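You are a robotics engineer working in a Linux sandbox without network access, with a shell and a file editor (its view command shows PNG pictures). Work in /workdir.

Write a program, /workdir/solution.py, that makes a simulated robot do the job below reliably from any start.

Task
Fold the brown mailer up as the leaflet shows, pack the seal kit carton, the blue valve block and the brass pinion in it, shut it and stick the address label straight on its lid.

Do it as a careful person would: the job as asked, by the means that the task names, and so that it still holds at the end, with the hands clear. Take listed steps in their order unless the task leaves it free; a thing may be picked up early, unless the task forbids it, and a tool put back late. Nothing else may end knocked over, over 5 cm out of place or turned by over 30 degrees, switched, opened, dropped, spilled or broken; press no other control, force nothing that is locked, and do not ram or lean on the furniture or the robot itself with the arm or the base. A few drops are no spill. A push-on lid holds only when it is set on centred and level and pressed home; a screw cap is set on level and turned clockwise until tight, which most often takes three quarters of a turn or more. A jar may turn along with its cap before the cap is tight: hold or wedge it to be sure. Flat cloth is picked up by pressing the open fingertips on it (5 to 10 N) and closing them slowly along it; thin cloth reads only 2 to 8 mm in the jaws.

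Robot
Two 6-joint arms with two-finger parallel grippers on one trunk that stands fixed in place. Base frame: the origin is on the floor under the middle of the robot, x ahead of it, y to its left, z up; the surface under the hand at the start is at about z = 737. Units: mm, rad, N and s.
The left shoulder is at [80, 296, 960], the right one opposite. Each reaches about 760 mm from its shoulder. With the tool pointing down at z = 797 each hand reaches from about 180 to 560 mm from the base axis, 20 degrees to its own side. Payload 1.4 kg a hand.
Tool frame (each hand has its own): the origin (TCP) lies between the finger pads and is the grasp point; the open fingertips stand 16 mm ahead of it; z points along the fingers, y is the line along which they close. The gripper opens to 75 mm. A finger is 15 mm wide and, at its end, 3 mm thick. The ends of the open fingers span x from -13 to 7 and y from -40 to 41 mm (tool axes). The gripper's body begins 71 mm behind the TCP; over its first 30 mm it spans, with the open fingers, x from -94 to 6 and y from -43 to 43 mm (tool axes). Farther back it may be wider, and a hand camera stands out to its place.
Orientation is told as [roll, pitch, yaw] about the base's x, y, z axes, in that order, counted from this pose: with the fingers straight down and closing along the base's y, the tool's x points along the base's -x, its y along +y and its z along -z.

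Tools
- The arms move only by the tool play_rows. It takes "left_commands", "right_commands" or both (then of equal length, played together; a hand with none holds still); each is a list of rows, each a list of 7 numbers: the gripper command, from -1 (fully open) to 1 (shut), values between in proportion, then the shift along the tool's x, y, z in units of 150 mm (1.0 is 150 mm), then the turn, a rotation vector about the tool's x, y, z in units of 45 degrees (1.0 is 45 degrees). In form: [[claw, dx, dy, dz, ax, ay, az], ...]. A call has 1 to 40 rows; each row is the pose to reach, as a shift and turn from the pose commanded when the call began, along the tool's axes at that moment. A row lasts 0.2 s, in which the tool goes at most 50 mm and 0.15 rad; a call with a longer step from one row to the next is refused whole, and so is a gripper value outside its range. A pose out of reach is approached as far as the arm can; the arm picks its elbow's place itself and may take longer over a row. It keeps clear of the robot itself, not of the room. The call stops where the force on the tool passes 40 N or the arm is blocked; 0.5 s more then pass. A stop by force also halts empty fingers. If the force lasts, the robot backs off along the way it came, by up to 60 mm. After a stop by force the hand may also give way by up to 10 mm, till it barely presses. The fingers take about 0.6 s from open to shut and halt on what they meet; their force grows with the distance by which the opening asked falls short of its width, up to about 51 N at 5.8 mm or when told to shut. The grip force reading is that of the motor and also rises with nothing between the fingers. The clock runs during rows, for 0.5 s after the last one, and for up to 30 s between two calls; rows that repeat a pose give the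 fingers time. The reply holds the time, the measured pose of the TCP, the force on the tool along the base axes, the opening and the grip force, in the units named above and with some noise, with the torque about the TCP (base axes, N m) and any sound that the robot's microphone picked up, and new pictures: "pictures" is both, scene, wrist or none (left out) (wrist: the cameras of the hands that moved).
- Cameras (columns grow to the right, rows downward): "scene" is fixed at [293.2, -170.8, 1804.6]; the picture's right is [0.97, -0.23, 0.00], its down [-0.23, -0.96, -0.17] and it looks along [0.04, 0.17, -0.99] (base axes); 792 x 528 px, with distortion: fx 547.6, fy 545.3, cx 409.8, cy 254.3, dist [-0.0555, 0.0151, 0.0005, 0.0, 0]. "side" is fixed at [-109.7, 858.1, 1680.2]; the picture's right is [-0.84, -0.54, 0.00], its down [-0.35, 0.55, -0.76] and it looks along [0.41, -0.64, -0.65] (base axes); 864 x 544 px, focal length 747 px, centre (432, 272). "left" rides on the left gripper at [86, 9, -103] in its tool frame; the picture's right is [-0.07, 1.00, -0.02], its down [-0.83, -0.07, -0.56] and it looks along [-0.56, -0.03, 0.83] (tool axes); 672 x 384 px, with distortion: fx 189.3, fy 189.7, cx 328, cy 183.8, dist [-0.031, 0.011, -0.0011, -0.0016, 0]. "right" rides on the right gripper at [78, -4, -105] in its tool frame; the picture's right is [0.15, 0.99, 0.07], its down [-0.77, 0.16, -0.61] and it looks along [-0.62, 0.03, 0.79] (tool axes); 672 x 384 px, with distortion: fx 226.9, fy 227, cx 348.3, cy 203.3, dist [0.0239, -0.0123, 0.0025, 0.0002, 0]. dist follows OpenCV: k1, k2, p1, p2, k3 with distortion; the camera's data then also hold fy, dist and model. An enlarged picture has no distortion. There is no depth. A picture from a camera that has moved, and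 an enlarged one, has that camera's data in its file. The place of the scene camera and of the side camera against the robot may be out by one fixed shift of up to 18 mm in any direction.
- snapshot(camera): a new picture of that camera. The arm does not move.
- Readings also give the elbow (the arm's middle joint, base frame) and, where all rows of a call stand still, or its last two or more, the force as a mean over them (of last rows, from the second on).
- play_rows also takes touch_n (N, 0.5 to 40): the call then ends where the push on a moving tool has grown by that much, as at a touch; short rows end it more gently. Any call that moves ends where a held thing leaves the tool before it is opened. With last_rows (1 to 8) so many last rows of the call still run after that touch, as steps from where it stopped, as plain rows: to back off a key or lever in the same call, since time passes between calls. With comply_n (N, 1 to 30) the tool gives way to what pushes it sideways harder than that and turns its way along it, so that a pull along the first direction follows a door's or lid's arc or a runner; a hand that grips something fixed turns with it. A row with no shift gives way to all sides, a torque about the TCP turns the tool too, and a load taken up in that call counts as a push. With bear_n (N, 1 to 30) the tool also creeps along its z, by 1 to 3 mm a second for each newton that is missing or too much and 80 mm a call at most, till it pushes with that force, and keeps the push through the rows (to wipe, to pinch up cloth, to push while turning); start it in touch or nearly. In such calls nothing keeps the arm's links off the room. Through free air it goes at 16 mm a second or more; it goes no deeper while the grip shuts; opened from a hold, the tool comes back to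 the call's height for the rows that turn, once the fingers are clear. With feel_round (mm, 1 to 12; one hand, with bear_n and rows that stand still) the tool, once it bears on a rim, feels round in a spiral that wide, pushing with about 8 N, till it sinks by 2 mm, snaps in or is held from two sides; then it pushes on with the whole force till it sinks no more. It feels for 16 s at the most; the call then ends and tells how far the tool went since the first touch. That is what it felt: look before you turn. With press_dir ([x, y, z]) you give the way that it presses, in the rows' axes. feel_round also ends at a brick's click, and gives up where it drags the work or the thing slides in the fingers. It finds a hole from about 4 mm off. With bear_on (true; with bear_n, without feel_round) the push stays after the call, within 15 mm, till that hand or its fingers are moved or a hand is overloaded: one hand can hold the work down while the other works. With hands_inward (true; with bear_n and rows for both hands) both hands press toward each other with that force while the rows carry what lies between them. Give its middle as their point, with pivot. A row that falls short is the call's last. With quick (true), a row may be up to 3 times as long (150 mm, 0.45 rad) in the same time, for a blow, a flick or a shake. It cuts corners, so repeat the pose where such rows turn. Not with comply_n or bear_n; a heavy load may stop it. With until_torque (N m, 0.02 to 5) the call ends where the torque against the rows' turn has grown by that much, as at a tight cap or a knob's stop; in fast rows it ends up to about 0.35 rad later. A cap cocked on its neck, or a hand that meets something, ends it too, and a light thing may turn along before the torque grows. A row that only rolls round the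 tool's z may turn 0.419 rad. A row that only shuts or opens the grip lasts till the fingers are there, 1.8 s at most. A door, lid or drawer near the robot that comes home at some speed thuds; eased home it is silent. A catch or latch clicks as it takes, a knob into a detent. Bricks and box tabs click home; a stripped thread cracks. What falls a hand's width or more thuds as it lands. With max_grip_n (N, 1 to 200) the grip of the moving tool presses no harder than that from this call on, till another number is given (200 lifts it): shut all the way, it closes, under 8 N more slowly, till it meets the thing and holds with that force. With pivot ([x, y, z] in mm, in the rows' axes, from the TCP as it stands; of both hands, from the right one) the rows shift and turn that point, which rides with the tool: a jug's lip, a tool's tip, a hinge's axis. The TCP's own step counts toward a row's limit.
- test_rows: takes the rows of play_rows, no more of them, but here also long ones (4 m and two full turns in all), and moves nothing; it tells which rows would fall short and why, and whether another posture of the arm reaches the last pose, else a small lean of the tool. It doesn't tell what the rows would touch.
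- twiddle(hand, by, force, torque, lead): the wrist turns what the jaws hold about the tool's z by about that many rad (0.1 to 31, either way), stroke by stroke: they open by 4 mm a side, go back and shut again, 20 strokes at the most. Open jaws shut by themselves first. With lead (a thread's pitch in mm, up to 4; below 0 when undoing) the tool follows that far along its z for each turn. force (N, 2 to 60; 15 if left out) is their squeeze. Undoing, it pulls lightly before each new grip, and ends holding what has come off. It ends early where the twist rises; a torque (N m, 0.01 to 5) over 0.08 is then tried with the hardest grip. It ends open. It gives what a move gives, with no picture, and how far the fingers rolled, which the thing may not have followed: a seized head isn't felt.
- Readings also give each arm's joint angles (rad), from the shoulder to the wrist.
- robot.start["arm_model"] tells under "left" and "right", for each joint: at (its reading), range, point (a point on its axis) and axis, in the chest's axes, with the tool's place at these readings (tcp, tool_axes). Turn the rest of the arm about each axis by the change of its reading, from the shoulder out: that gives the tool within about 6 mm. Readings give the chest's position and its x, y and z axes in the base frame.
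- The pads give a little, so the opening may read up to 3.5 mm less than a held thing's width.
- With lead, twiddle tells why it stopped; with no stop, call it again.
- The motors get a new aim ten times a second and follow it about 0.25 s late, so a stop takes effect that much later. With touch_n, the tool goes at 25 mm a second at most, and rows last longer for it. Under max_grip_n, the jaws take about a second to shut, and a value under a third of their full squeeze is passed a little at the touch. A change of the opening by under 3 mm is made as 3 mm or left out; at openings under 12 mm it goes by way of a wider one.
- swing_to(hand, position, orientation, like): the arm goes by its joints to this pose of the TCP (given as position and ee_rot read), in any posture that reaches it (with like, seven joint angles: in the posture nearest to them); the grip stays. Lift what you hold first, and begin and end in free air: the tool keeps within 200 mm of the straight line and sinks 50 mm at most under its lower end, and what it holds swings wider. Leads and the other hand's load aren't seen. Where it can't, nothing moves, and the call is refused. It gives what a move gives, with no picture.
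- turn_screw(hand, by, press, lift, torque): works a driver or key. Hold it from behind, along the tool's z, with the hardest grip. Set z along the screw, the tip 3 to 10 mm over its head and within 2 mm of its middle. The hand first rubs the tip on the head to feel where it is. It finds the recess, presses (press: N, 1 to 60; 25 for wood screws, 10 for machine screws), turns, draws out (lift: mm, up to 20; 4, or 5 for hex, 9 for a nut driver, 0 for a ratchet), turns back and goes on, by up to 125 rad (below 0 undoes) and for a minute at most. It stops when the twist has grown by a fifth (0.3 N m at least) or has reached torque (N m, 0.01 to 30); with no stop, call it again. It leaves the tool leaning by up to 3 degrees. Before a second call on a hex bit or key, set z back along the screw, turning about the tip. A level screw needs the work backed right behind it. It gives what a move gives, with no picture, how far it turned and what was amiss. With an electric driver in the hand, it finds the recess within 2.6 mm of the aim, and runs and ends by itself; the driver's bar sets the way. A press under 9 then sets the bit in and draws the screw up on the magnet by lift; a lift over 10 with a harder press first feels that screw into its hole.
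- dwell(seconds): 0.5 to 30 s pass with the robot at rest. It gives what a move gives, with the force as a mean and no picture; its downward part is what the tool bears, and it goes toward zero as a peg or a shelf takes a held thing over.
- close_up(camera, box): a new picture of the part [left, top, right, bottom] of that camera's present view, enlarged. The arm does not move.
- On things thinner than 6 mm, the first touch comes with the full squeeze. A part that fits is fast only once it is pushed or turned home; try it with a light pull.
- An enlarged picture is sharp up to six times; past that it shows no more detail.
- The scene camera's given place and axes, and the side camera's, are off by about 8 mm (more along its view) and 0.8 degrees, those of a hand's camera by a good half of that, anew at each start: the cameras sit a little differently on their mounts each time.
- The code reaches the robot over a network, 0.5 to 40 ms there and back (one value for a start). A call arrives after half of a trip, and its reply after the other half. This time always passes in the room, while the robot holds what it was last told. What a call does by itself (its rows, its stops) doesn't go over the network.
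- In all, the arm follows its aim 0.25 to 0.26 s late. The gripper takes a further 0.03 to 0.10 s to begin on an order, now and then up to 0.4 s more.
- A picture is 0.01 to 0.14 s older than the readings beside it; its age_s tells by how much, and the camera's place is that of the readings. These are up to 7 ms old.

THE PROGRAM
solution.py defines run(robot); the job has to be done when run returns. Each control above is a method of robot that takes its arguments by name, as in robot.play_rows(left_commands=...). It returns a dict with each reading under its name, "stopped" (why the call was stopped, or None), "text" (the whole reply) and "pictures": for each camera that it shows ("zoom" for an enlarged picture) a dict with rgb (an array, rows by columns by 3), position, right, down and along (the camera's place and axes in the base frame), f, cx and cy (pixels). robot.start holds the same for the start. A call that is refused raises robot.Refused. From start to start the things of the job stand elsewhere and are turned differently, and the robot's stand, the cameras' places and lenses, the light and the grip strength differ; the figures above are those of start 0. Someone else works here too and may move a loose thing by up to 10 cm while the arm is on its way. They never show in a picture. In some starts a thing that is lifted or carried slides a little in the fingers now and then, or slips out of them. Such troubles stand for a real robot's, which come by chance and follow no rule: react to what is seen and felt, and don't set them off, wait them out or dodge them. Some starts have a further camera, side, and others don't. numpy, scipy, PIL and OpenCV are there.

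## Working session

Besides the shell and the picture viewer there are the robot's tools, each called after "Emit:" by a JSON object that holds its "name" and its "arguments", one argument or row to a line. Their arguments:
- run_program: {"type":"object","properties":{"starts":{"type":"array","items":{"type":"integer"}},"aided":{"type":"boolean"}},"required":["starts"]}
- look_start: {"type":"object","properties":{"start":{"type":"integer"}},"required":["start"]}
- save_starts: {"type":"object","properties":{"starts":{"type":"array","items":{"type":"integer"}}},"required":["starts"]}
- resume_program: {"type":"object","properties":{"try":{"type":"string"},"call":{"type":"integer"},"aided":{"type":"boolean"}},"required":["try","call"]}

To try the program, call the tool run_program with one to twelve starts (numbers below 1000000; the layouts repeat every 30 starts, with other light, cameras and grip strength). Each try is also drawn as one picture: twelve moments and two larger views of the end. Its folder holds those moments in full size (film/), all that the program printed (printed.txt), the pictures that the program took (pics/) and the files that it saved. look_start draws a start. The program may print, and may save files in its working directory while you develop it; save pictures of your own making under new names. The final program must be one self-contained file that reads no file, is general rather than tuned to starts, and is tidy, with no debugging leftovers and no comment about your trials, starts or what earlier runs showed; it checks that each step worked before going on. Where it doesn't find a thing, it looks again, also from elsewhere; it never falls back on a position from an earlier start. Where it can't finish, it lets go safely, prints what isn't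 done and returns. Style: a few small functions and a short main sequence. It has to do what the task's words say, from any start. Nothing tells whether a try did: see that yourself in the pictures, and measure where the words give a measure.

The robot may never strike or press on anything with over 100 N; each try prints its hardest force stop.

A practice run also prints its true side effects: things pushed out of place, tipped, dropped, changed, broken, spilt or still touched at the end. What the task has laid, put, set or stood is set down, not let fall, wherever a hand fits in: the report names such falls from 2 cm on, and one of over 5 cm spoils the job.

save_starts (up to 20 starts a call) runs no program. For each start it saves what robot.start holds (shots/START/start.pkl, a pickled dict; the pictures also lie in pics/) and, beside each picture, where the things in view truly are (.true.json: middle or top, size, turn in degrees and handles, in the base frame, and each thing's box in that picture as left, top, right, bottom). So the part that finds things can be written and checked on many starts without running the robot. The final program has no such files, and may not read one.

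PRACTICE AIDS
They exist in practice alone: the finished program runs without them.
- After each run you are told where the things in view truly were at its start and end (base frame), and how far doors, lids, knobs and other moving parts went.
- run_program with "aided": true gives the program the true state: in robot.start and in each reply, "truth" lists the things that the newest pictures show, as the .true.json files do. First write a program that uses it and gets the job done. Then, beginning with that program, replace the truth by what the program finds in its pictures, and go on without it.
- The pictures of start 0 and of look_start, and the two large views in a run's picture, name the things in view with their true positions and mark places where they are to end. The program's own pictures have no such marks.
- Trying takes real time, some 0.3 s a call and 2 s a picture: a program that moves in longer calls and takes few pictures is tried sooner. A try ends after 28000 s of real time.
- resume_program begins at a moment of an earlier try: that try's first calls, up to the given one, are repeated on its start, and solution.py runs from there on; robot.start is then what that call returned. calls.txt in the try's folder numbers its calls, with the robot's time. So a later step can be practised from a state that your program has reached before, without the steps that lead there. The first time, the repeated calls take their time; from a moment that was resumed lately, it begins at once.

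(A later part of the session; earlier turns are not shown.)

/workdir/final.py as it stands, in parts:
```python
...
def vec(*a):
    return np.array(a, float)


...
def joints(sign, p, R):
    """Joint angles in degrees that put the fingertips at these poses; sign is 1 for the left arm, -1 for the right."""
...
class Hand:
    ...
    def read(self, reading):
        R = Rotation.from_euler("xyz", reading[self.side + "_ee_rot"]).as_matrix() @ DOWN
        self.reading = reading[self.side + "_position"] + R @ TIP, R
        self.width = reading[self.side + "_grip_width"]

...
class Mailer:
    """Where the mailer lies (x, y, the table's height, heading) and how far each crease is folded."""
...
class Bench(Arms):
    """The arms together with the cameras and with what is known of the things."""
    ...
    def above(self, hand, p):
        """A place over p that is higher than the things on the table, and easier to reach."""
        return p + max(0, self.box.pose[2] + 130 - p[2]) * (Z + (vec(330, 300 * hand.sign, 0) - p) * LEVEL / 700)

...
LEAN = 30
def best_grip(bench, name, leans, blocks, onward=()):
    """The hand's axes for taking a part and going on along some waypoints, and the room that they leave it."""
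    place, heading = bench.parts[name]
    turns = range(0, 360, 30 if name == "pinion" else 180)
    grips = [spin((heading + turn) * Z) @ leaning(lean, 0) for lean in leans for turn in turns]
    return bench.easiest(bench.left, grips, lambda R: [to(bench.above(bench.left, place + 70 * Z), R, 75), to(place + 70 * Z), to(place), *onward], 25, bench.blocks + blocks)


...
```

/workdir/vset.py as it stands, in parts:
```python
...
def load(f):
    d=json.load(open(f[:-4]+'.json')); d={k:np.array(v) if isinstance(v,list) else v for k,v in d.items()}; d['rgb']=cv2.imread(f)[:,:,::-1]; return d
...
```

View /workdir/pics/m.png

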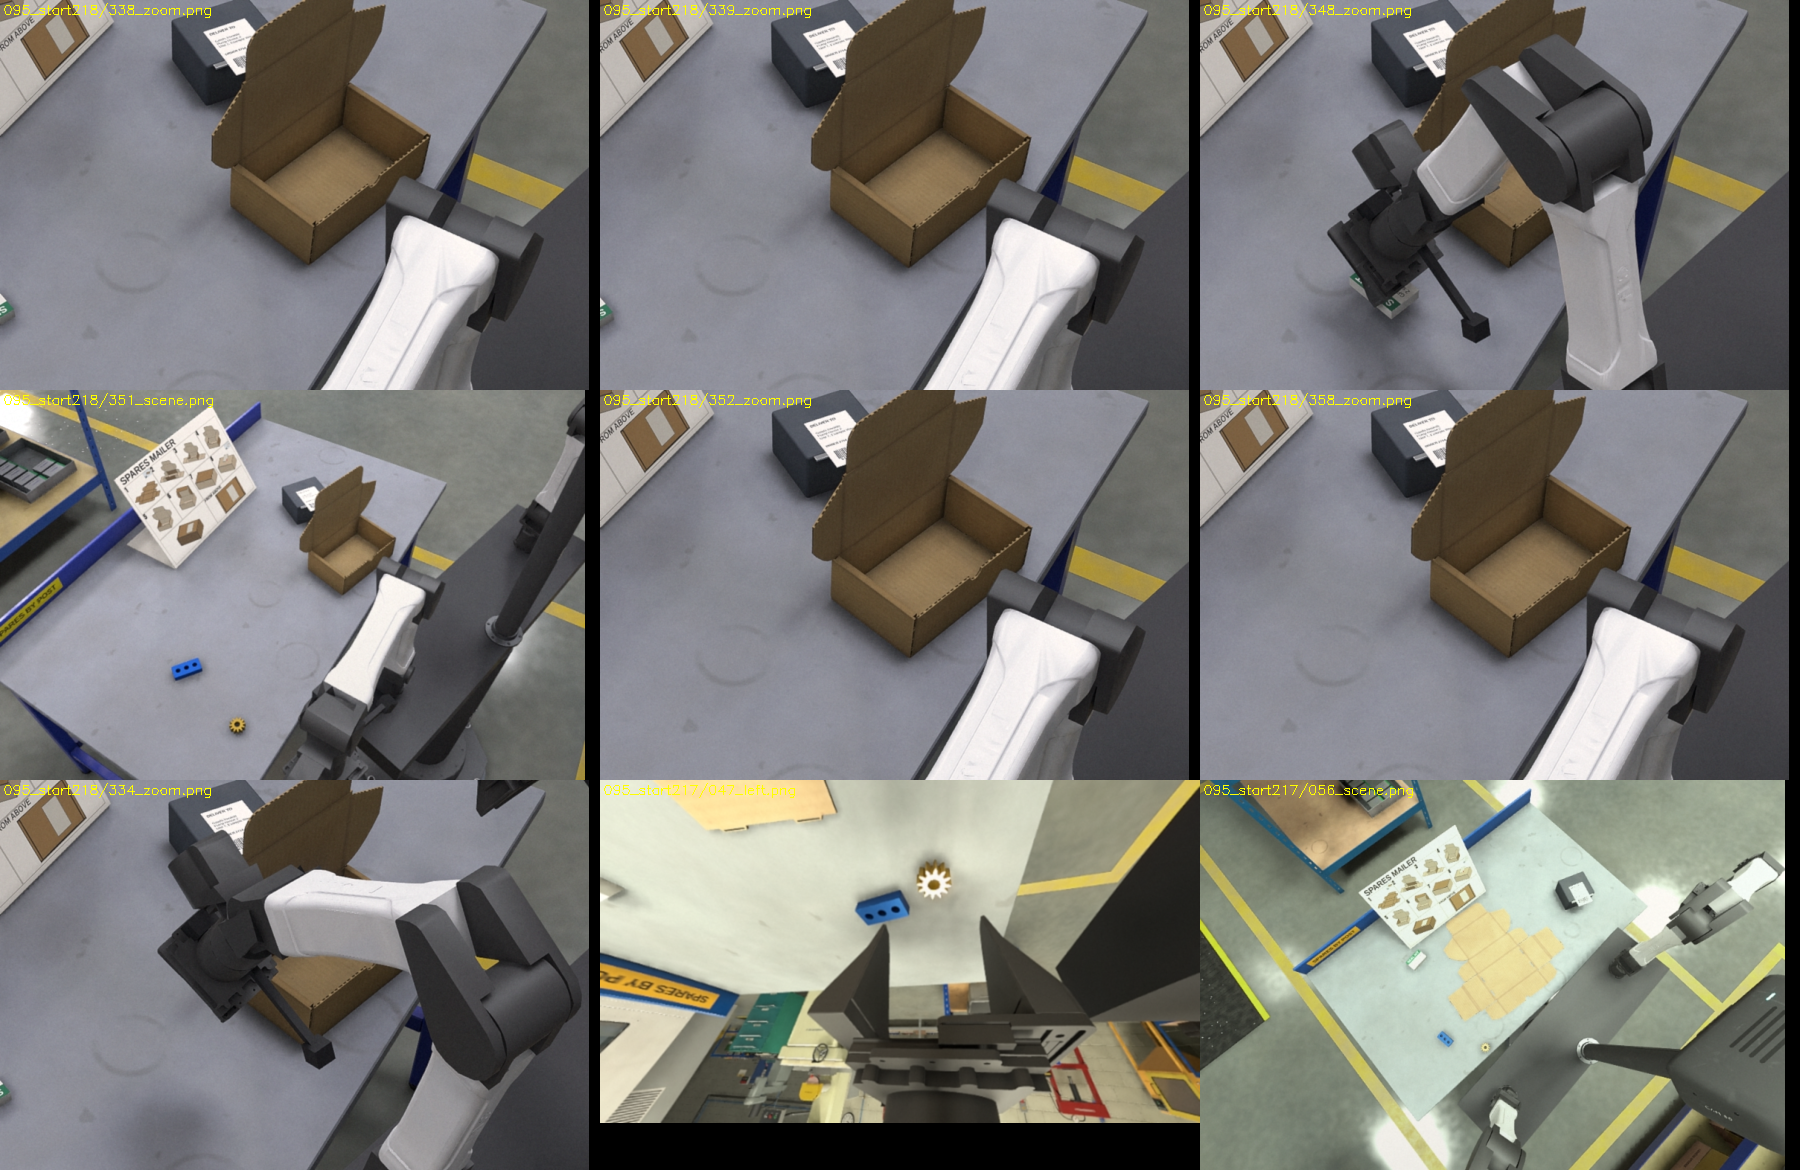

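```bash
cd /workdir && cat dry.py | head -80; cat geo.py | head -70; cat > t11.py <<'E'
exec(open('final.py').read())
import pickle
np.set_printoptions(precision=2,suppress=True,linewidth=200)
class R_: start=pickle.load(open('shots/0/start.pkl','rb'))
b=Bench(R_); b.box=Mailer(370,-35,733,-10)
for name in 'pinion',:
    b.parts={name:(vec(224,245,733),10)}
    R,sp=best_grip(b,name,(LEAN,15,0,40,-12),[]); print(R,sp)
    p=b.above(b.left,b.parts[name][0]+70*Z); print(p,joints(1,p,R))
for x in range(180,301,20):
    out=[]
    for y in range(160,521,40):
        b.parts={'pinion':(vec(x,y,733),0)}; a=best_grip(b,'pinion',(LEAN,15,0,40,-12),[])[1]
        w=[]
        for h in range(0,180,30):
            b.parts={'block':(vec(x,y,733),h)}; w.append(best_grip(b,'block',(LEAN,15,0,40,-12),[])[1])
        out.append('%3.0f/%3.0f'%(a,min(w)))
    print(x,*out)
E
python3 t11.py
```

```text
"""Kinematic dry run of solution.py against a saved start (no physics): dry.py START [x y heading]"""
import sys,pickle,json,glob,os,runpy,traceback,numpy as np
exec(open('/workdir/geo.py').read())
SG={'left':1,'right':-1}
class Mock:
    class Refused(Exception): pass
    def __init__(s,n,box=None):
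        s.start=pickle.load(open(f'/workdir/shots/{n}/start.pkl','rb'))
        s.start['truth']=sum([json.load(open(f))['things'] for f in sorted(glob.glob(f'/workdir/shots/{n}/pics/*.true.json'),key=lambda f:'scene' not in f)],[])
        if box: s.start['truth'][0]['centre'][:2]=box[:2]; s.start['truth'][0]['yaw']=box[2]-90
        s.pose={h:(np.array(s.start[h+'_position']),Rotation.from_euler('xyz',s.start[h+'_ee_rot']).as_matrix()@DOWN) for h in SG}
        s.t=0; s.n=0; s.said={}; s.gap={h:75 for h in SG}; s.z=s.start['truth'][0]['centre'][2]
    def say(s,h,kind,v):
        key=(h,kind,' '.join(f'{f.name}:{f.lineno}' for f in traceback.extract_stack() if 'solution' in f.filename and f.name not in('go','move','work','call','run','swing','reach','play','<lambda>','<listcomp>','<dictcomp>','carry_out','make_room','persist','lay_out')))
        s.said[key]=min(v,s.said.get(key,99))
    def check(s,h):
        tip=lambda h:(SG[h],s.pose[h][0]+s.pose[h][1]@TIP,s.pose[h][1])
        l=leeway(*tip(h))
        if l<2:
            q=joints(*tip(h)); s.say(h,'far' if q[2]<26 else f'J{np.minimum(q-JOINT_RANGE[:,0],JOINT_RANGE[:,1]-q).argmin()+1}',l)
        a=arm(*tip(h),s.gap[h]); o='left' if h=='right' else 'right'
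        if bodydist(a)<13: s.say(h,'BODY',bodydist(a))
        if np.linalg.norm(s.pose[h][0]-s.pose[o][0])<380:
            d=armdist(a,arm(*tip(o),s.gap[o]))
            if d<16: s.say('','ARMS',d)
    def reply(s):
        r=dict(s.start); r['t']=round(s.t,1); s.n+=1
        for h in SG:
            r[h+'_position']=s.pose[h][0].tolist(); r[h+'_ee_rot']=Rotation.from_matrix(s.pose[h][1]@DOWN).as_euler('xyz').tolist(); r[h+'_grip_width']=s.gap[h]
        r['pictures']=dict(r['pictures'],zoom=r['pictures']['scene']); return r
    def swing_to(s,hand,position,orientation,**k):
        s.pose[hand]=(np.array(position),Rotation.from_euler('xyz',orientation).as_matrix()@DOWN); s.check(hand); s.t+=1.2; return s.reply()
    def play_rows(s,**k):
        p0=dict(s.pose); hs=[h for h in SG if h+'_commands' in k]
        for i in range(len(k[hs[0]+'_commands'])):
            for h in hs:
                r=np.array(k[h+'_commands'][i]); p,R=p0[h]; new=(p+R@r[1:4]*150,R@spin(r[4:]*45))
                if np.linalg.norm(new[0]-s.pose[h][0])>50: s.say(h,'step',0)
                if Rotation.from_matrix(new[1].T@s.pose[h][1]).magnitude()>.15: s.say(h,'turnstep',0)
                s.pose[h]=new; s.gap[h]=(1-r[0])*37.5
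            for h in hs: s.check(h)
            s.t+=.2
        s.t+=.5; return s.reply()
    def __getattr__(s,n): return lambda **k: s.reply()
import tempfile; os.chdir(tempfile.mkdtemp())
G={}; exec(compile(open('/workdir/solution.py').read().replace(os.environ.get('OLD','@@'),os.environ.get('NEW','')),'solution.py','exec'),G)
box=[float(x) for x in sys.argv[2:5]] or list(G.get('WORK',[]))
m=Mock(int(sys.argv[1]),box)
def fakespot(view,pat,*a):
    name=next((k for k,v in G['PATTERNS'].items() if v is pat),'mailer')
    if name in BENCH[0].parts: return (1,*BENCH[0].parts[name])
    t=G['TRUTH'][G['NAMES'][name]]; return 1,vec(*t['centre'][:2],m.z-1.5),(t['yaw']+90*(name in('mailer','label')))*(name!='pinion')
def fakemap(A):
    top=pickle.load(open('/workdir/tops.pkl','rb'))[int(sys.argv[1])%30]; T=G['TABLE']; full=np.zeros(top.shape,np.uint8)
    cv2.fillConvexPoly(full,cv2.convexHull(cv2.findNonZero(top.astype(np.uint8))),1)
    top=top|(full>0)&((T[...,0]<590)|(abs(T[...,1])>380)); A.free_top=5*(ndimage.distance_transform_edt(top)-ndimage.distance_transform_edt(~top))
_wd=G['Bench'].withdraw; _rel=G['release']; _sa=G['set_aside']; DROP=[]
def wd(A,h): DROP.append((h.p*LEVEL+(m.z-1.5)*Z,None)); _wd(A,h)
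def rel(A): h=A.left; DROP.append((h.p*LEVEL+(m.z-1.5)*Z,np.degrees(np.arctan2(-h.R[0,1],h.R[1,1])))); _rel(A)
def sa(A,name,b):
    old=G['seek']; G['seek']=lambda A,n:(DROP[-1][0],DROP[-1][1] or A.parts[n][1]); _sa(A,name,b); G['seek']=old
    if DROP[-1][1] is None: G['log']('drawn',name,A.parts[name][0])
G['Bench'].withdraw=wd; G.update(release=rel,set_aside=sa,rough_shift=lambda *a:0)
G.update(RESUME=None,align=lambda *a,**k:9999,match_fingertips=lambda v:0,DRY=True,spot=fakespot,map_table=fakemap,holds=lambda *a:True,save=lambda *a:0,overlay=lambda *a:0,checkpoint=lambda *a:0)
G['Bench'].expect=G['Bench'].check_folds=lambda *a:0; G['Bench'].meets=G['Bench'].holds=lambda *a:True
G['Bench'].clicks=lambda s:2; G['Bench'].pinches=lambda *a:0; G['Bench'].free_end=lambda *a:(78,0); G['check_label']=G['on_feeder']=lambda *a:1
_row=G['Hand'].row
def row(h,p,R,gap,force):
    low=arm(h.sign,p,R,gap,45)[:,2].min()-m.z
    if low<19: m.say(h.side,'LOW',low)
    a=arm(h.sign,p,R,gap,45); h.dry=p,R
    for n,(c,nn) in zip(G['PANELS'],BENCH[0].box.faces() if BENCH[0].box else []):
        if c[:,2].max()>m.z+12 and os.environ.get('FACES'):
            near=a[((a>c.min(0)-12)&(a<c.max(0)+12)).all(1)]
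            if len(near) and facedist(near,c,nn)<8: m.say(h.side,n,facedist(near,c,nn))
    return _row(h,p,R,gap,force)
BENCH=[]; _init=G['Bench'].__init__
def init(s,r): _init(s,r); BENCH.append(s)
G['Bench'].__init__=init
G['Hand'].at=property(lambda h:h.p)
exec(open('/workdir/src/kin.py').read())
from scipy.spatial import cKDTree
def boxpts(lo,hi,s=6):
    g=[np.linspace(a,b,max(2,int((b-a)/s)+2)) for a,b in zip(lo,hi)]
    P=np.stack(np.meshgrid(*g,indexing='ij'),-1).reshape(-1,3)
    return P[(np.isclose(P,lo)|np.isclose(P,hi)).any(1)]
def cyl(a,b,r,s=8):
    w=unit(b-a); u=unit(np.cross(w,[.3,.5,.8])); v=np.cross(w,u); n=int(2*np.pi*r/s)
    ring=np.array([np.cos(t)*u+np.sin(t)*v for t in np.arange(n)*2*np.pi/n])
    return np.vstack([a+(b-a)*t+r*ring for t in np.linspace(0,1,int(np.linalg.norm(b-a)/s)+2)]+[e+r*k*ring[::2] for e in (a,b) for k in (.3,.65)])
def fingers(gap,d0=0):
    P=[]
    for d in np.r_[0:30:3,30:83:4]:
        if d<d0: continue
        x0=np.interp(d,[0,50,60,68,82],[-7,-54,-70,-96,-96]); t=np.interp(d,[0,28,72,82],[2,7,26,26])
        for x in np.linspace(x0,6,int((6-x0)/5)+2):
            for y in ((0,t/2,t) if x in(x0,6) else (0,t)): P+=[[x,s*(gap/2+y),16-d] for s in(1,-1)]
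    return np.array(P)
BODY=np.vstack([boxpts([-96,-44,-91],[6,44,-66]),boxpts([-96,-16,-112],[-74,16,-90]),cyl(vec(-44,0,-90),vec(-44,0,-196),30),
   cyl(vec(-14,0,-127),vec(80,0,-122),6,6),vec(94,0,-120)+boxpts([-12]*3,[12]*3)@spin(38*Y).T])
_f={}
def hand(p,R,gap,d0=0):
    g=round(gap),d0
    if g not in _f: _f[g]=np.vstack([fingers(*g),BODY])-TIP
    return p+_f[g]@R.T
def arm(s,p,R,gap=0,d0=0):
    q=joints(s,p,R)
    P,A=chain(s,q); j5=P[4]; j4=P[3]; f=unit(P[3]-P[2]); up=np.cross(f,A[1])
    return np.vstack([hand(p,R,gap,d0),cyl(j5+A[4]*25,j5+A[4]*94,34),cyl(j5+A[4]*58,j4+A[4]*40,26),cyl(j4-A[1]*36,j4+A[1]*36,32),cyl(j4,P[2]+up*55+f*40,33,12),cyl(P[2]-A[1]*48,P[2]+A[1]*48,38,12),cyl(P[1],P[2],36,14)])
def armdist(a,b): return cKDTree(a).query(b,distance_upper_bound=60)[0].min()
def boxdist(a,lo,hi): return np.linalg.norm(np.maximum(0,np.maximum(np.array(lo)-a,a-np.array(hi))),axis=1).min()
def bodydist(a): return boxdist(a,[-100,-390,760],[143,390,853])
def facedist(a,corners,normal):
    e=np.roll(corners,-1,0)-corners; inw=unit(np.cross(normal,e)); inw*=np.sign(((corners.mean(0)-corners)*inw).sum(1))[:,None]
    out=np.maximum(0,-(a@inw.T-(corners*inw).sum(1)).min(1))
    return np.hypot(out,(a-corners[0])@normal).min()
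[[-0.63  0.77 -0.13]
 [ 0.75  0.64  0.16]
 [ 0.21  0.   -0.98]] 3.8763843326281204
[233.09 249.71 863.  ] [-26.33   4.55 127.09  59.38   4.79  23.21]
180   1/-23   1/-23  -4/-23  -4/-23  -4/-23  -4/-23   1/-16   1/-10   6/  1  18/  8
200   1/-13   1/-13   1/-13   1/-13   1/-13   1/-13   1/-13   6/ -3  16/  1  21/ 10
220   3/ -3   3/ -3   3/ -3   3/ -3   3/ -3   3/ -3   3/ -3  14/  1  16/  2  26/ 12
240  13/  4  13/  4  13/  4  13/  4  13/  4  13/  4  13/  4  19/  4  26/ 10  34/ 14
260  23/ 10  23/ 10  23/ 10  23/ 10  23/ 10  23/ 10  23/ 10  23/ 10  29/ 12  29/ 18
280  27/ 20  26/ 20  27/ 20  27/ 20  27/ 20  27/ 20  26/ 20  27/ 20  27/ 20  27/ 19
300  32/ 21  31/ 23  28/ 24  28/ 24  28/ 24  28/ 24  31/ 23  32/ 21  35/ 19  27/ 21
```

```bash
cd /workdir && ls -d runs/*_start92 runs/*_start62 runs/*_start32; for r in $(ls -d runs/*_start92 runs/*_start62); do sed -n '/== layout/,/== front/p' $r/log.txt | cut -c1-200 | head -24; done; sed -n 38,70p runs/095_start212/calls.txt | tr '\n' ';'; python3 - <<'E'
import json,glob,numpy as np
np.set_printoptions(precision=2,suppress=True)
d={}
for f in glob.glob('/workdir/runs/*/pics/000_scene.json')+glob.glob('/workdir/shots/*/pics/000_scene.json'):
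    n=int(f.split('/')[3].split('start')[-1]); j=json.load(open(f)); d[n]=j
print(len(d))
for n,j in sorted(d.items(),key=lambda kv:kv[1]['along'][2])[::-1][:25]: print(n,n%30,np.round(j['position']),np.array(j['along']),j['f'])
E
```

```text
runs/063_start32
runs/073_start62
runs/074_start62
runs/075_start62
runs/087_start92
== layout call 38
  pinion 0.75 n-1 [210. 252.] 21 err [-0.2  1.7] -82
[grip] 70 l=(-180,211,2 e 0,0,-0 w35 F0.0,0.2,-0.1 N1) r=(-226,-608,215 e -0,0,1 w75 F-0.3,-0.0,0.6 N1)
aside pinion [410.  390.  743.9] 86.0
[down] 74 l=(-9,387,2 e -2,-1,-1 w35 F-0.2,-0.2,-0.6 N2) pinion=-13,389,8,148,0
  pinion 0.81 n1 [414. 390.] 40 err [ 5.2 -3.1] 84
  loc k3 0.94 [344.  10. -12.] err [-0.   0.1 -0. ]
[drag] 91 l=(68,7,-0 e 5,-11,3 w0 F2.2,-3.3,-7.8 N15) r=(34,-282,2 e -8,-0,1 w0 F0.1,-3.2,-6.8 N9) box=333,-87,745,-20,0
[drag] 92 l=(76,-2,0 e 1,-14,3 w0 F1.9,-3.8,-8.0 N10) r=(33,-283,2 e -23,2,1 w0 F-1.1,-2.4,-7.3 N7) box=335,-90,745,-21,0
  loc k4 0.93 [340. -89. -22.] err [-0.6  0.6 -0.9]
[drag] 113 l=(23,134,-0 e 3,-9,3 w0 F3.1,-1.7,-7.5 N6) r=(9,-152,2 e -4,-1,1 w0 F1.4,-1.5,-5.1 N3) box=338,-97,745,-23,0
[drag] 114 l=(28,130,-0 e 1,-17,3 w0 F3.0,-3.2,-8.2 N8) r=(9,-153,2 e -13,-1,1 w0 F0.4,-1.2,-2.7 N3) box=339,-100,745,-24,0
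  loc k5 0.93 [344. -99. -24.] err [-0.6 -0.1 -0.5]
RETRY Failed(Refused('it found no way there; nothing moved')) lay_out:1511 calibrate:751 swing:226 swing:224
[exc] 149 l=(-576,445,215 e 1,-2,1 w75 F0.3,0.1,0.9 N2) r=(73,-273,193 e 1,-1,3 w75 F0.3,0.5,2.2 N3)

  loc k6 0.93 [344. -99. -24.] err [-0.6 -0.1 -0.5]
RETRY Failed(Refused('it found no way there; nothing moved')) lay_out:1511 calibrate:751 swing:226 swing:224
[exc] 179 

  loc k7 0.93 [344. -99. -24.] err [-0.6 -0.1 -0.5]
EXC Failed(Refused('it found no way there; nothing moved')) lay_out:1511 calibrate:751 swing:226 swing:224
[exc] 208 

== layout call 41
  pinion 0.74 n-1 [209. 252.] 40 err [-0.5  1.7] -63
[grip] 100 l=(-180,211,3 e -1,0,-1 w35 F-0.4,0.1,-1.0 N1) r=(-224,-608,215 e -1,0,1 w75 F-0.4,-0.0,0.5 N1)
aside pinion [400.  410.  744.6] 92.0
[down] 104 l=(-24,404,4 e -1,-1,-3 w35 F-0.4,-0.4,-1.0 N8) pinion=-28,406,8,154,0
  pinion 0.82 n1 [403. 410.] 37 err [ 5.6 -3.1] 75
  carton 0.49 n-1 [330. 345.] 135 err [0.6 1.4] 1
[grip] 120 l=(-81,325,2 e 0,1,0 w47 F-0.2,-0.0,0.2 N0)
aside carton [490.  380.  744.6] 87.0
[down] 125 l=(71,392,5 e -1,0,-4 w47 F0.2,0.3,-1.9 N2) carton=68,397,8,-158,1
  carton 0.73 n1 [492. 377.] -171 err [ 2.4 -6.7] -1
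  block 0.71 n-1 [514. 268.] 14 err [ 4.1 -4.3] -2
[grip] 141 l=(115,288,3 e 0,-1,-1 w30 F0.6,0.1,-1.0 N1) block=110,292,8,-154,0
aside block [470.  470.  744.6] 85.0
[down] 145 l=(32,475,4 e -0,1,-3 w30 F1.5,0.7,-2.8 N6) block=24,477,8,-145,0
  block 0.87 n1 [468. 468.] 23 err [ 5. -4.] -0
  loc k5 0.94 [343.  10. -12.] err [-0.   0.1 -0. ]
[drag] 163 l=(44,195,-0 e 1,-1,3 w0 F1.5,2.7,-6.2 N12) r=(-34,-83,2 e -1,10,1 w0 F-2.5,2.9,-7.8 N10) box=345,50,745,-21,0
[drag] 165 l=(46,197,0 e 1,-5,3 w0 F1.5,2.0,-6.7 N6) r=(-37,-78,2 e 2,18,1 w0 F-1.9,3.7,-9.2 N12) box=345,52,745,-22,0
  loc k6 0.95 [350.  53. -22.] err [ 0.6 -0.2 -0.4]
  cal 4303 14 [351.9  53.2 743.1 -22. ] [ 6.9  1.2 -0.4 -0. ] [25.6  5.8 -2.4  0.  -0.5  0.3] [ 0.3  0.4  0.5 -0.1 -0.7  2.4] [-0.2  0.7 -0.  -4.2  0.5  2.7]
[layout done] 228 l=(-511,319,216 e 2,-0,1 w75 F0.2,0.1,1.4 N1) r=(-105,-685,218 e 1,3,-1 w75 F-0.1,0.4,-1.2 N5)
== front call 154
== layout call 41
  pinion 0.57 n-1 [208. 254.] 31 err [2.3 2.6] -73
[grip] 100 l=(-177,211,3 e -1,1,-1 w34 F-0.3,0.2,-0.8 N2) r=(-227,-608,214 e -0,1,-1 w75 F-0.3,0.3,-1.1 N2)
aside pinion [380.  460.  747.2] 85.0
[down] 105 l=(-50,448,8 e 1,-0,-7 w34 F-0.0,-0.4,-2.7 N4) pinion=-59,450,8,172,0
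  pinion 0.72 n1 [374. 462.] 20 err [ 3.7 -1.7] 39
  carton 0.44 n-1 [326. 347.] 135 err [2.  2.4] 0
[grip] 122 l=(-81,327,3 e 1,0,-1 w47 F-0.0,0.0,-0.7 N1)
aside carton [480.  420.  747.2] 86.0
[down] 126 l=(58,429,8 e -1,-0,-7 w47 F0.1,-0.0,-2.6 N4) carton=54,434,10,-153,2
  carton 0.62 n1 [481. 421.] -166 err [ 2.6 -4.7] -2
  block 0.74 n-1 [511. 268.] 16 err [ 5.5 -5.6] -1
[grip] 143 l=(118,286,4 e -1,-0,-2 w30 F0.2,0.1,-0.7 N1) carton=54,434,8,-153,0
aside block [450.  510.  747.2] 85.0
[down] 147 l=(11,510,5 e -1,1,-4 w30 F1.4,1.1,-3.1 N7) block=-2,512,8,-140,0
  block 0.83 n1 [443. 513.] 28 err [ 4.9 -0.2] -1
  loc k5 0.95 [341.  11. -11.] err [-0.  -0.1 -0. ]
[drag] 166 l=(28,174,-1 e 0,-3,4 w0 F1.4,2.4,-6.0 N7) r=(-28,-108,-0 e 2,4,3 w0 F-2.5,1.8,-5.5 N9) box=337,35,745,-19,0
[drag] 167 l=(28,173,-1 e 1,-7,4 w0 F1.4,2.1,-6.3 N9) r=(-28,-107,-1 e 8,12,4 w0 F-1.9,2.5,-7.4 N8)
  loc k6 0.95 [339.  37. -18.] err [ 0.3  0.1 -0.2]
  cal 4091 15 [340.6  37.5 744.2 -18.4] [3.6 2.5 0.7 0.6] [-10.6  -4.1 -32.4  -0.3   0.2   0. ] [ 0.5  0.6  0.5  0.2 -0.7  2.2] [ 0.2  0.4  0.2 -4.1  0.5  2.7]
[layout done] 235 l=(-485,368,212 e 2,1,4 w75 F0.1,0.1,2.0 N1) r=(-143,-657,220 e 2,1,-4 w75 F-0.2,0.6,-3.0 N4)
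== front call 158
38 48.1 s snapshot;39 80.1 s swing_to;40 81.3 s play_rows;41 82.0 s play_rows;42 82.0 s snapshot;43 83.8 s play_rows;44 87.1 s play_rows;45 88.1 s play_rows;46 91.2 s play_rows;47 93.9 s play_rows;48 95.0 s play_rows;49 95.8 s play_rows;50 97.4 s swing_to;51 97.5 s snapshot;52 103.8 s swing_to;53 104.9 s play_rows;54 106.2 s play_rows;55 106.2 s snapshot;56 108.3 s play_rows;57 112.0 s play_rows;58 112.9 s play_rows;59 116.1 s play_rows;60 118.8 s play_rows;61 119.9 s play_rows;62 120.7 s play_rows;63 122.4 s swing_to;64 122.4 s snapshot;65 129.8 s swing_to;66 130.9 s play_rows;67 131.8 s play_rows;68 131.8 s snapshot;69 133.8 s play_rows;70 137.3 s play_rows;139
221 11 [ 393. -696. 1483.] [ 0.11  0.69 -0.71] 509.8
218 8 [-189.  828. 1861.] [ 0.46 -0.45 -0.77] 693.0
219 9 [ 160.  -19. 1800.] [ 0.33  0.26 -0.91] 525.3
64 4 [ 298.  459. 2128.] [ 0.15 -0.39 -0.91] 642.6
72 12 [  -3. -211. 2117.] [ 0.31  0.28 -0.91] 715.9
214 4 [ 288.  434. 2134.] [ 0.15 -0.37 -0.92] 636.9
137 17 [ 205.  312. 1792.] [ 0.29 -0.27 -0.92] 520.8
98 8 [ 312. -246. 2084.] [ 0.14  0.35 -0.93] 694.8
51 21 [ 214. -150. 1781.] [ 0.16  0.33 -0.93] 515.5
9 9 [ 108.  111. 1803.] [ 0.36  0.08 -0.93] 627.8
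8 8 [ 265.  -62. 1770.] [ 0.24  0.28 -0.93] 614.8
46 16 [ 567.  327. 1879.] [-0.32 -0.18 -0.93] 523.3
104 14 [  97.  -87. 1776.] [ 0.36  0.06 -0.93] 637.8
119 29 [  62.  -86. 1795.] [ 0.36  0.07 -0.93] 548.8
17 17 [  98. -181. 1778.] [ 0.34  0.13 -0.93] 537.8
66 6 [-114.   29. 2126.] [ 0.36  0.02 -0.93] 694.8
47 17 [  79. -113. 1798.] [ 0.33  0.12 -0.94] 554.7
22 22 [  80.   78. 1797.] [ 0.35 -0.03 -0.94] 590.8
103 13 [ 127.  172. 1786.] [ 0.35  0.02 -0.94] 581.4
15 15 [  51. -122. 1824.] [ 0.33  0.1  -0.94] 510.5
210 0 [ 175. -277. 1783.] [ 0.17  0.3  -0.94] 613.3
127 7 [  91. -128. 1827.] [ 0.28  0.19 -0.94] 556.5
44 14 [ 152. -176. 1782.] [ 0.3   0.16 -0.94] 578.4
200 20 [ 260.  223. 1847.] [ 0.19 -0.28 -0.94] 481.2
150 0 [ 229. -342. 1773.] [ 0.11  0.32 -0.94] 665.6
```

Emit:
{"name": "save_starts", "arguments": {
  "starts": [300,331,362,393,424,455,486,517,548,579,610,641,672,703,734,765,796,827,858,889]
}}

```text
shots/300: start.pkl, pics/000_scene.true.json, pics/000_right.true.json, pics/000_left.true.json, pics/000_side.true.json
shots/331: start.pkl, pics/000_scene.true.json, pics/000_right.true.json, pics/000_left.true.json, pics/000_side.true.json
shots/362: start.pkl, pics/000_scene.true.json, pics/000_right.true.json, pics/000_left.true.json, pics/000_side.true.json
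shots/393: start.pkl, pics/000_scene.true.json, pics/000_right.true.json, pics/000_left.true.json, pics/000_side.true.json
shots/424: start.pkl, pics/000_scene.true.json, pics/000_right.true.json, pics/000_left.true.json, pics/000_side.true.json
shots/455: start.pkl, pics/000_scene.true.json, pics/000_right.true.json, pics/000_left.true.json, pics/000_side.true.json
shots/486: start.pkl, pics/000_scene.true.json, pics/000_right.true.json, pics/000_left.true.json, pics/000_side.true.json
shots/517: start.pkl, pics/000_scene.true.json, pics/000_right.true.json, pics/000_left.true.json, pics/000_side.true.json
shots/548: start.pkl, pics/000_scene.true.json, pics/000_right.true.json, pics/000_left.true.json, pics/000_side.true.json
shots/579: start.pkl, pics/000_scene.true.json, pics/000_right.true.json, pics/000_left.true.json, pics/000_side.true.json
shots/610: start.pkl, pics/000_scene.true.json, pics/000_right.true.json, pics/000_left.true.json, pics/000_side.true.json
shots/641: start.pkl, pics/000_scene.true.json, pics/000_right.true.json, pics/000_left.true.json, pics/000_side.true.json
shots/672: start.pkl, pics/000_scene.true.json, pics/000_right.true.json, pics/000_left.true.json, pics/000_side.true.json
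shots/703: start.pkl, pics/000_scene.true.json, pics/000_right.true.json, pics/000_left.true.json, pics/000_side.true.json
shots/734: start.pkl, pics/000_scene.true.json, pics/000_right.true.json, pics/000_left.true.json, pics/000_side.true.json
shots/765: start.pkl, pics/000_scene.true.json, pics/000_right.true.json, pics/000_left.true.json, pics/000_side.true.json
shots/796: start.pkl, pics/000_scene.true.json, pics/000_right.true.json, pics/000_left.true.json, pics/000_side.true.json
shots/827: start.pkl, pics/000_scene.true.json, pics/000_right.true.json, pics/000_left.true.json, pics/000_side.true.json
shots/858: start.pkl, pics/000_scene.true.json, pics/000_right.true.json, pics/000_left.true.json, pics/000_side.true.json
shots/889: start.pkl, pics/000_scene.true.json, pics/000_right.true.json, pics/000_left.true.json, pics/000_side.true.json
```

Emit:
{"name": "save_starts", "arguments": {
  "starts": [1010,2031,3052,5003,7014,9025,12026,20007,35008,50009,90000,120001,210002,330003,450004,570005,690006,780007,870008,990009]
}}

```text
shots/1010: start.pkl, pics/000_scene.true.json, pics/000_right.true.json, pics/000_left.true.json, pics/000_side.true.json
shots/2031: start.pkl, pics/000_scene.true.json, pics/000_right.true.json, pics/000_left.true.json, pics/000_side.true.json
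shots/3052: start.pkl, pics/000_scene.true.json, pics/000_right.true.json, pics/000_left.true.json, pics/000_side.true.json
shots/5003: start.pkl, pics/000_scene.true.json, pics/000_right.true.json, pics/000_left.true.json, pics/000_side.true.json
shots/7014: start.pkl, pics/000_scene.true.json, pics/000_right.true.json, pics/000_left.true.json, pics/000_side.true.json
shots/9025: start.pkl, pics/000_scene.true.json, pics/000_right.true.json, pics/000_left.true.json, pics/000_side.true.json
shots/12026: start.pkl, pics/000_scene.true.json, pics/000_right.true.json, pics/000_left.true.json, pics/000_side.true.json
shots/20007: start.pkl, pics/000_scene.true.json, pics/000_right.true.json, pics/000_left.true.json, pics/000_side.true.json
shots/35008: start.pkl, pics/000_scene.true.json, pics/000_right.true.json, pics/000_left.true.json, pics/000_side.true.json
shots/50009: start.pkl, pics/000_scene.true.json, pics/000_right.true.json, pics/000_left.true.json, pics/000_side.true.json
shots/90000: start.pkl, pics/000_scene.true.json, pics/000_right.true.json, pics/000_left.true.json, pics/000_side.true.json
shots/120001: start.pkl, pics/000_scene.true.json, pics/000_right.true.json, pics/000_left.true.json, pics/000_side.true.json
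shots/210002: start.pkl, pics/000_scene.true.json, pics/000_right.true.json, pics/000_left.true.json, pics/000_side.true.json
shots/330003: start.pkl, pics/000_scene.true.json, pics/000_right.true.json, pics/000_left.true.json, pics/000_side.true.json
shots/450004: start.pkl, pics/000_scene.true.json, pics/000_right.true.json, pics/000_left.true.json, pics/000_side.true.json
shots/570005: start.pkl, pics/000_scene.true.json, pics/000_right.true.json, pics/000_left.true.json, pics/000_side.true.json
shots/690006: start.pkl, pics/000_scene.true.json, pics/000_right.true.json, pics/000_left.true.json, pics/000_side.true.json
shots/780007: start.pkl, pics/000_scene.true.json, pics/000_right.true.json, pics/000_left.true.json, pics/000_side.true.json
shots/870008: start.pkl, pics/000_scene.true.json, pics/000_right.true.json, pics/000_left.true.json, pics/000_side.true.json
shots/990009: start.pkl, pics/000_scene.true.json, pics/000_right.true.json, pics/000_left.true.json, pics/000_side.true.json
```

```bash
cd /workdir && cat > cams.py <<'E'
import json,glob,os,numpy as np
np.set_printoptions(precision=2,suppress=True,linewidth=200)
d={}
for f in glob.glob('/workdir/runs/*/pics/000_scene.json')+glob.glob('/workdir/shots/*/pics/000_scene.json'):
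    n=int(f.split('/')[3].split('start')[-1]); j=json.load(open(f)); d[n]=j; s=f.replace('scene','side'); j['side']=json.load(open(s)) if os.path.exists(s) else None
if __name__=='__main__':
    print(len(d),'no side:',sorted(n for n in d if not d[n]['side']))
    for n,j in sorted(d.items(),key=lambda kv:kv[1]['along'][2])[::-1][:10]: print(n,n%30,np.round(j['position']),np.array(j['along']),j['f'],j['side'] and np.round(j['side']['position']))
E
python3 cams.py
```

```text
179 no side: []
780007 7 [  72. -846. 1413.] [ 0.28  0.76 -0.59] 606.3 [-230. 1238. 1808.]
221 11 [ 393. -696. 1483.] [ 0.11  0.69 -0.71] 509.8 [ 288.  864. 1712.]
218 8 [-189.  828. 1861.] [ 0.46 -0.45 -0.77] 693.0 [1050.  262. 1600.]
219 9 [ 160.  -19. 1800.] [ 0.33  0.26 -0.91] 525.3 [-225. 1009. 1690.]
64 4 [ 298.  459. 2128.] [ 0.15 -0.39 -0.91] 642.6 [-515. -663. 1542.]
72 12 [  -3. -211. 2117.] [ 0.31  0.28 -0.91] 715.9 [ 258.  933. 1908.]
330003 3 [ 246.  470. 2136.] [ 0.18 -0.36 -0.92] 661.6 [ 800.  575. 1625.]
214 4 [ 288.  434. 2134.] [ 0.15 -0.37 -0.92] 636.9 [ 120. -688. 1538.]
3052 22 [ 146.  238. 1787.] [ 0.31 -0.26 -0.92] 532.1 [ 973.  -28. 1680.]
137 17 [ 205.  312. 1792.] [ 0.29 -0.27 -0.92] 520.8 [  238. -1111.  1540.]
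```

```bash
cd /workdir && for r in runs/08[678]* runs/09[04]*; do echo $(basename $r) $(grep -h "free end" $r/log.txt | tail -1) $(grep -h "VERDICT" $r/log.txt | cut -c8-50); done 2>/dev/null | grep free
```

```text
087_start100 free end 3636 81.0 -3.6 label [-4.4 -0.8 74.5] 0.0 2 lid [ 0. 0.
087_start25 free end 3357 77.0 -2.4 label [-2.4 -2.7 74.5] 0.0 2 lid [ 0. 0.
087_start91 free end 3454 78.0 -2.3 label [-2.2 -0.4 74.5] 0.0 2 lid [ 1. -0.
087_start92 free end 3083 72.0 -6.9 label [ 0.5 -2.2 73.5] 1.0 2 lid [ 0.2 1.
087_start93 free end 3596 80.0 -2.1 label [-3.3 -3.8 73.5] 0.0 2 lid [ 1. -0.
087_start94 free end 3880 85.0 1.5 label [-4.5 -3.4 73.5] 0.0 2 lid [ 0. 0.
087_start95 free end 3625 81.0 -0.5 label [-4.9 -2.7 73.5] 1.0 2 lid [ 0. 0.
087_start96 free end 3850 85.0 -2.5 label [-3. 0.3 74.5] 0.0 2 lid [ 1. -0.
087_start99 free end 3441 78.0 2.7 label [-6.4 -2. 73.5] 1.0 2 lid [ 0. 0.
090_start101 free end 3616 80.0 -1.0 label [ 0. -1. 74.5] 1.0 2 lid [ 1. 0.
090_start102 free end 3489 79.0 -1.3 label [ 2. 0. 74.5] 1.0 2 lid [ 0. 0.
090_start103 free end 3570 80.0 -3.2 label [ 0.6 -2.2 74.5] 0.0 2 lid [ 1. -0.
090_start104 free end 3105 74.0 -9.0 label [ 0.4 -2.2 74.5] -1.0 2 lid [ 1. -0
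090_start105 free end 3519 79.0 -6.7 label [-4.8 1.3 73.5] 1.0 2 lid [ 1. -0.
090_start106 free end 3822 84.0 6.2 label [-0.5 -1.9 73.5] 1.0 2 lid [ 0. 0.
090_start114 free end 3412 78.0 -2.9 label [ 0. -1. 73.5] 0.0 2 lid [ 0. 0.
090_start86 free end 3599 80.0 -1.0 label [ 0.8 -2.1 73.5] -1.0 2 lid [ 0. 0
090_start94 free end 3795 83.0 -1.1 label [-1.3 -1.8 73.5] 0.0 2 lid [ 0.2 1.
094_start107 free end 3176 74.0 -1.5 label [ 2.5 -4.3 74.5] 0.0 2 lid [ 0. 0.
094_start108 free end 3811 83.0 -2.0 label [-0.6 -3.1 74.5] 0.0 2 lid [ 0. 0.
094_start109 free end 3193 75.0 -6.5 label [ 1.5 -2.4 73.5] 0.0 2 lid [ 0. 0.
094_start110 free end 3746 83.0 -1.0 label [ 0.7 -1.2 74.5] 0.0 2 lid [ 0. 0.
094_start112 free end 3699 82.0 -2.9 label [-1. 0. 74.5] -1.0 2 lid [ 0. 0
094_start113 free end 3544 80.0 1.4 label [ 2. -2. 73.5] 1.0 2 lid [ 1. 0.
094_start117 free end 3222 75.0 -10.6 label [ 2. -3. 73.5] 0.0 2 lid [ 0.9 -0.
094_start118 free end 3648 81.0 -1.8 label [ 1.5 -2.4 73.5] 0.0 2 lid [ 0. 0.
094_start119 free end 4266 92.0 0.1 label [-9.1 -1.2 74.5] 1.0 2 lid [ 0. 0.
094_start150 free end 3866 84.0 -2.6 label [-0.7 -2.9 73.5] -1.0 2 lid [ 0. 0
094_start201 free end 3163 74.0 -2.7 label [ 4.9 -1.1 74.5] 0.0 2 lid [ 0.2 1.
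094_start98 free end 2469 63.0 0.5 label [ 3. -0.2 73.5] 0.0 2 lid [ 0. 0.
```

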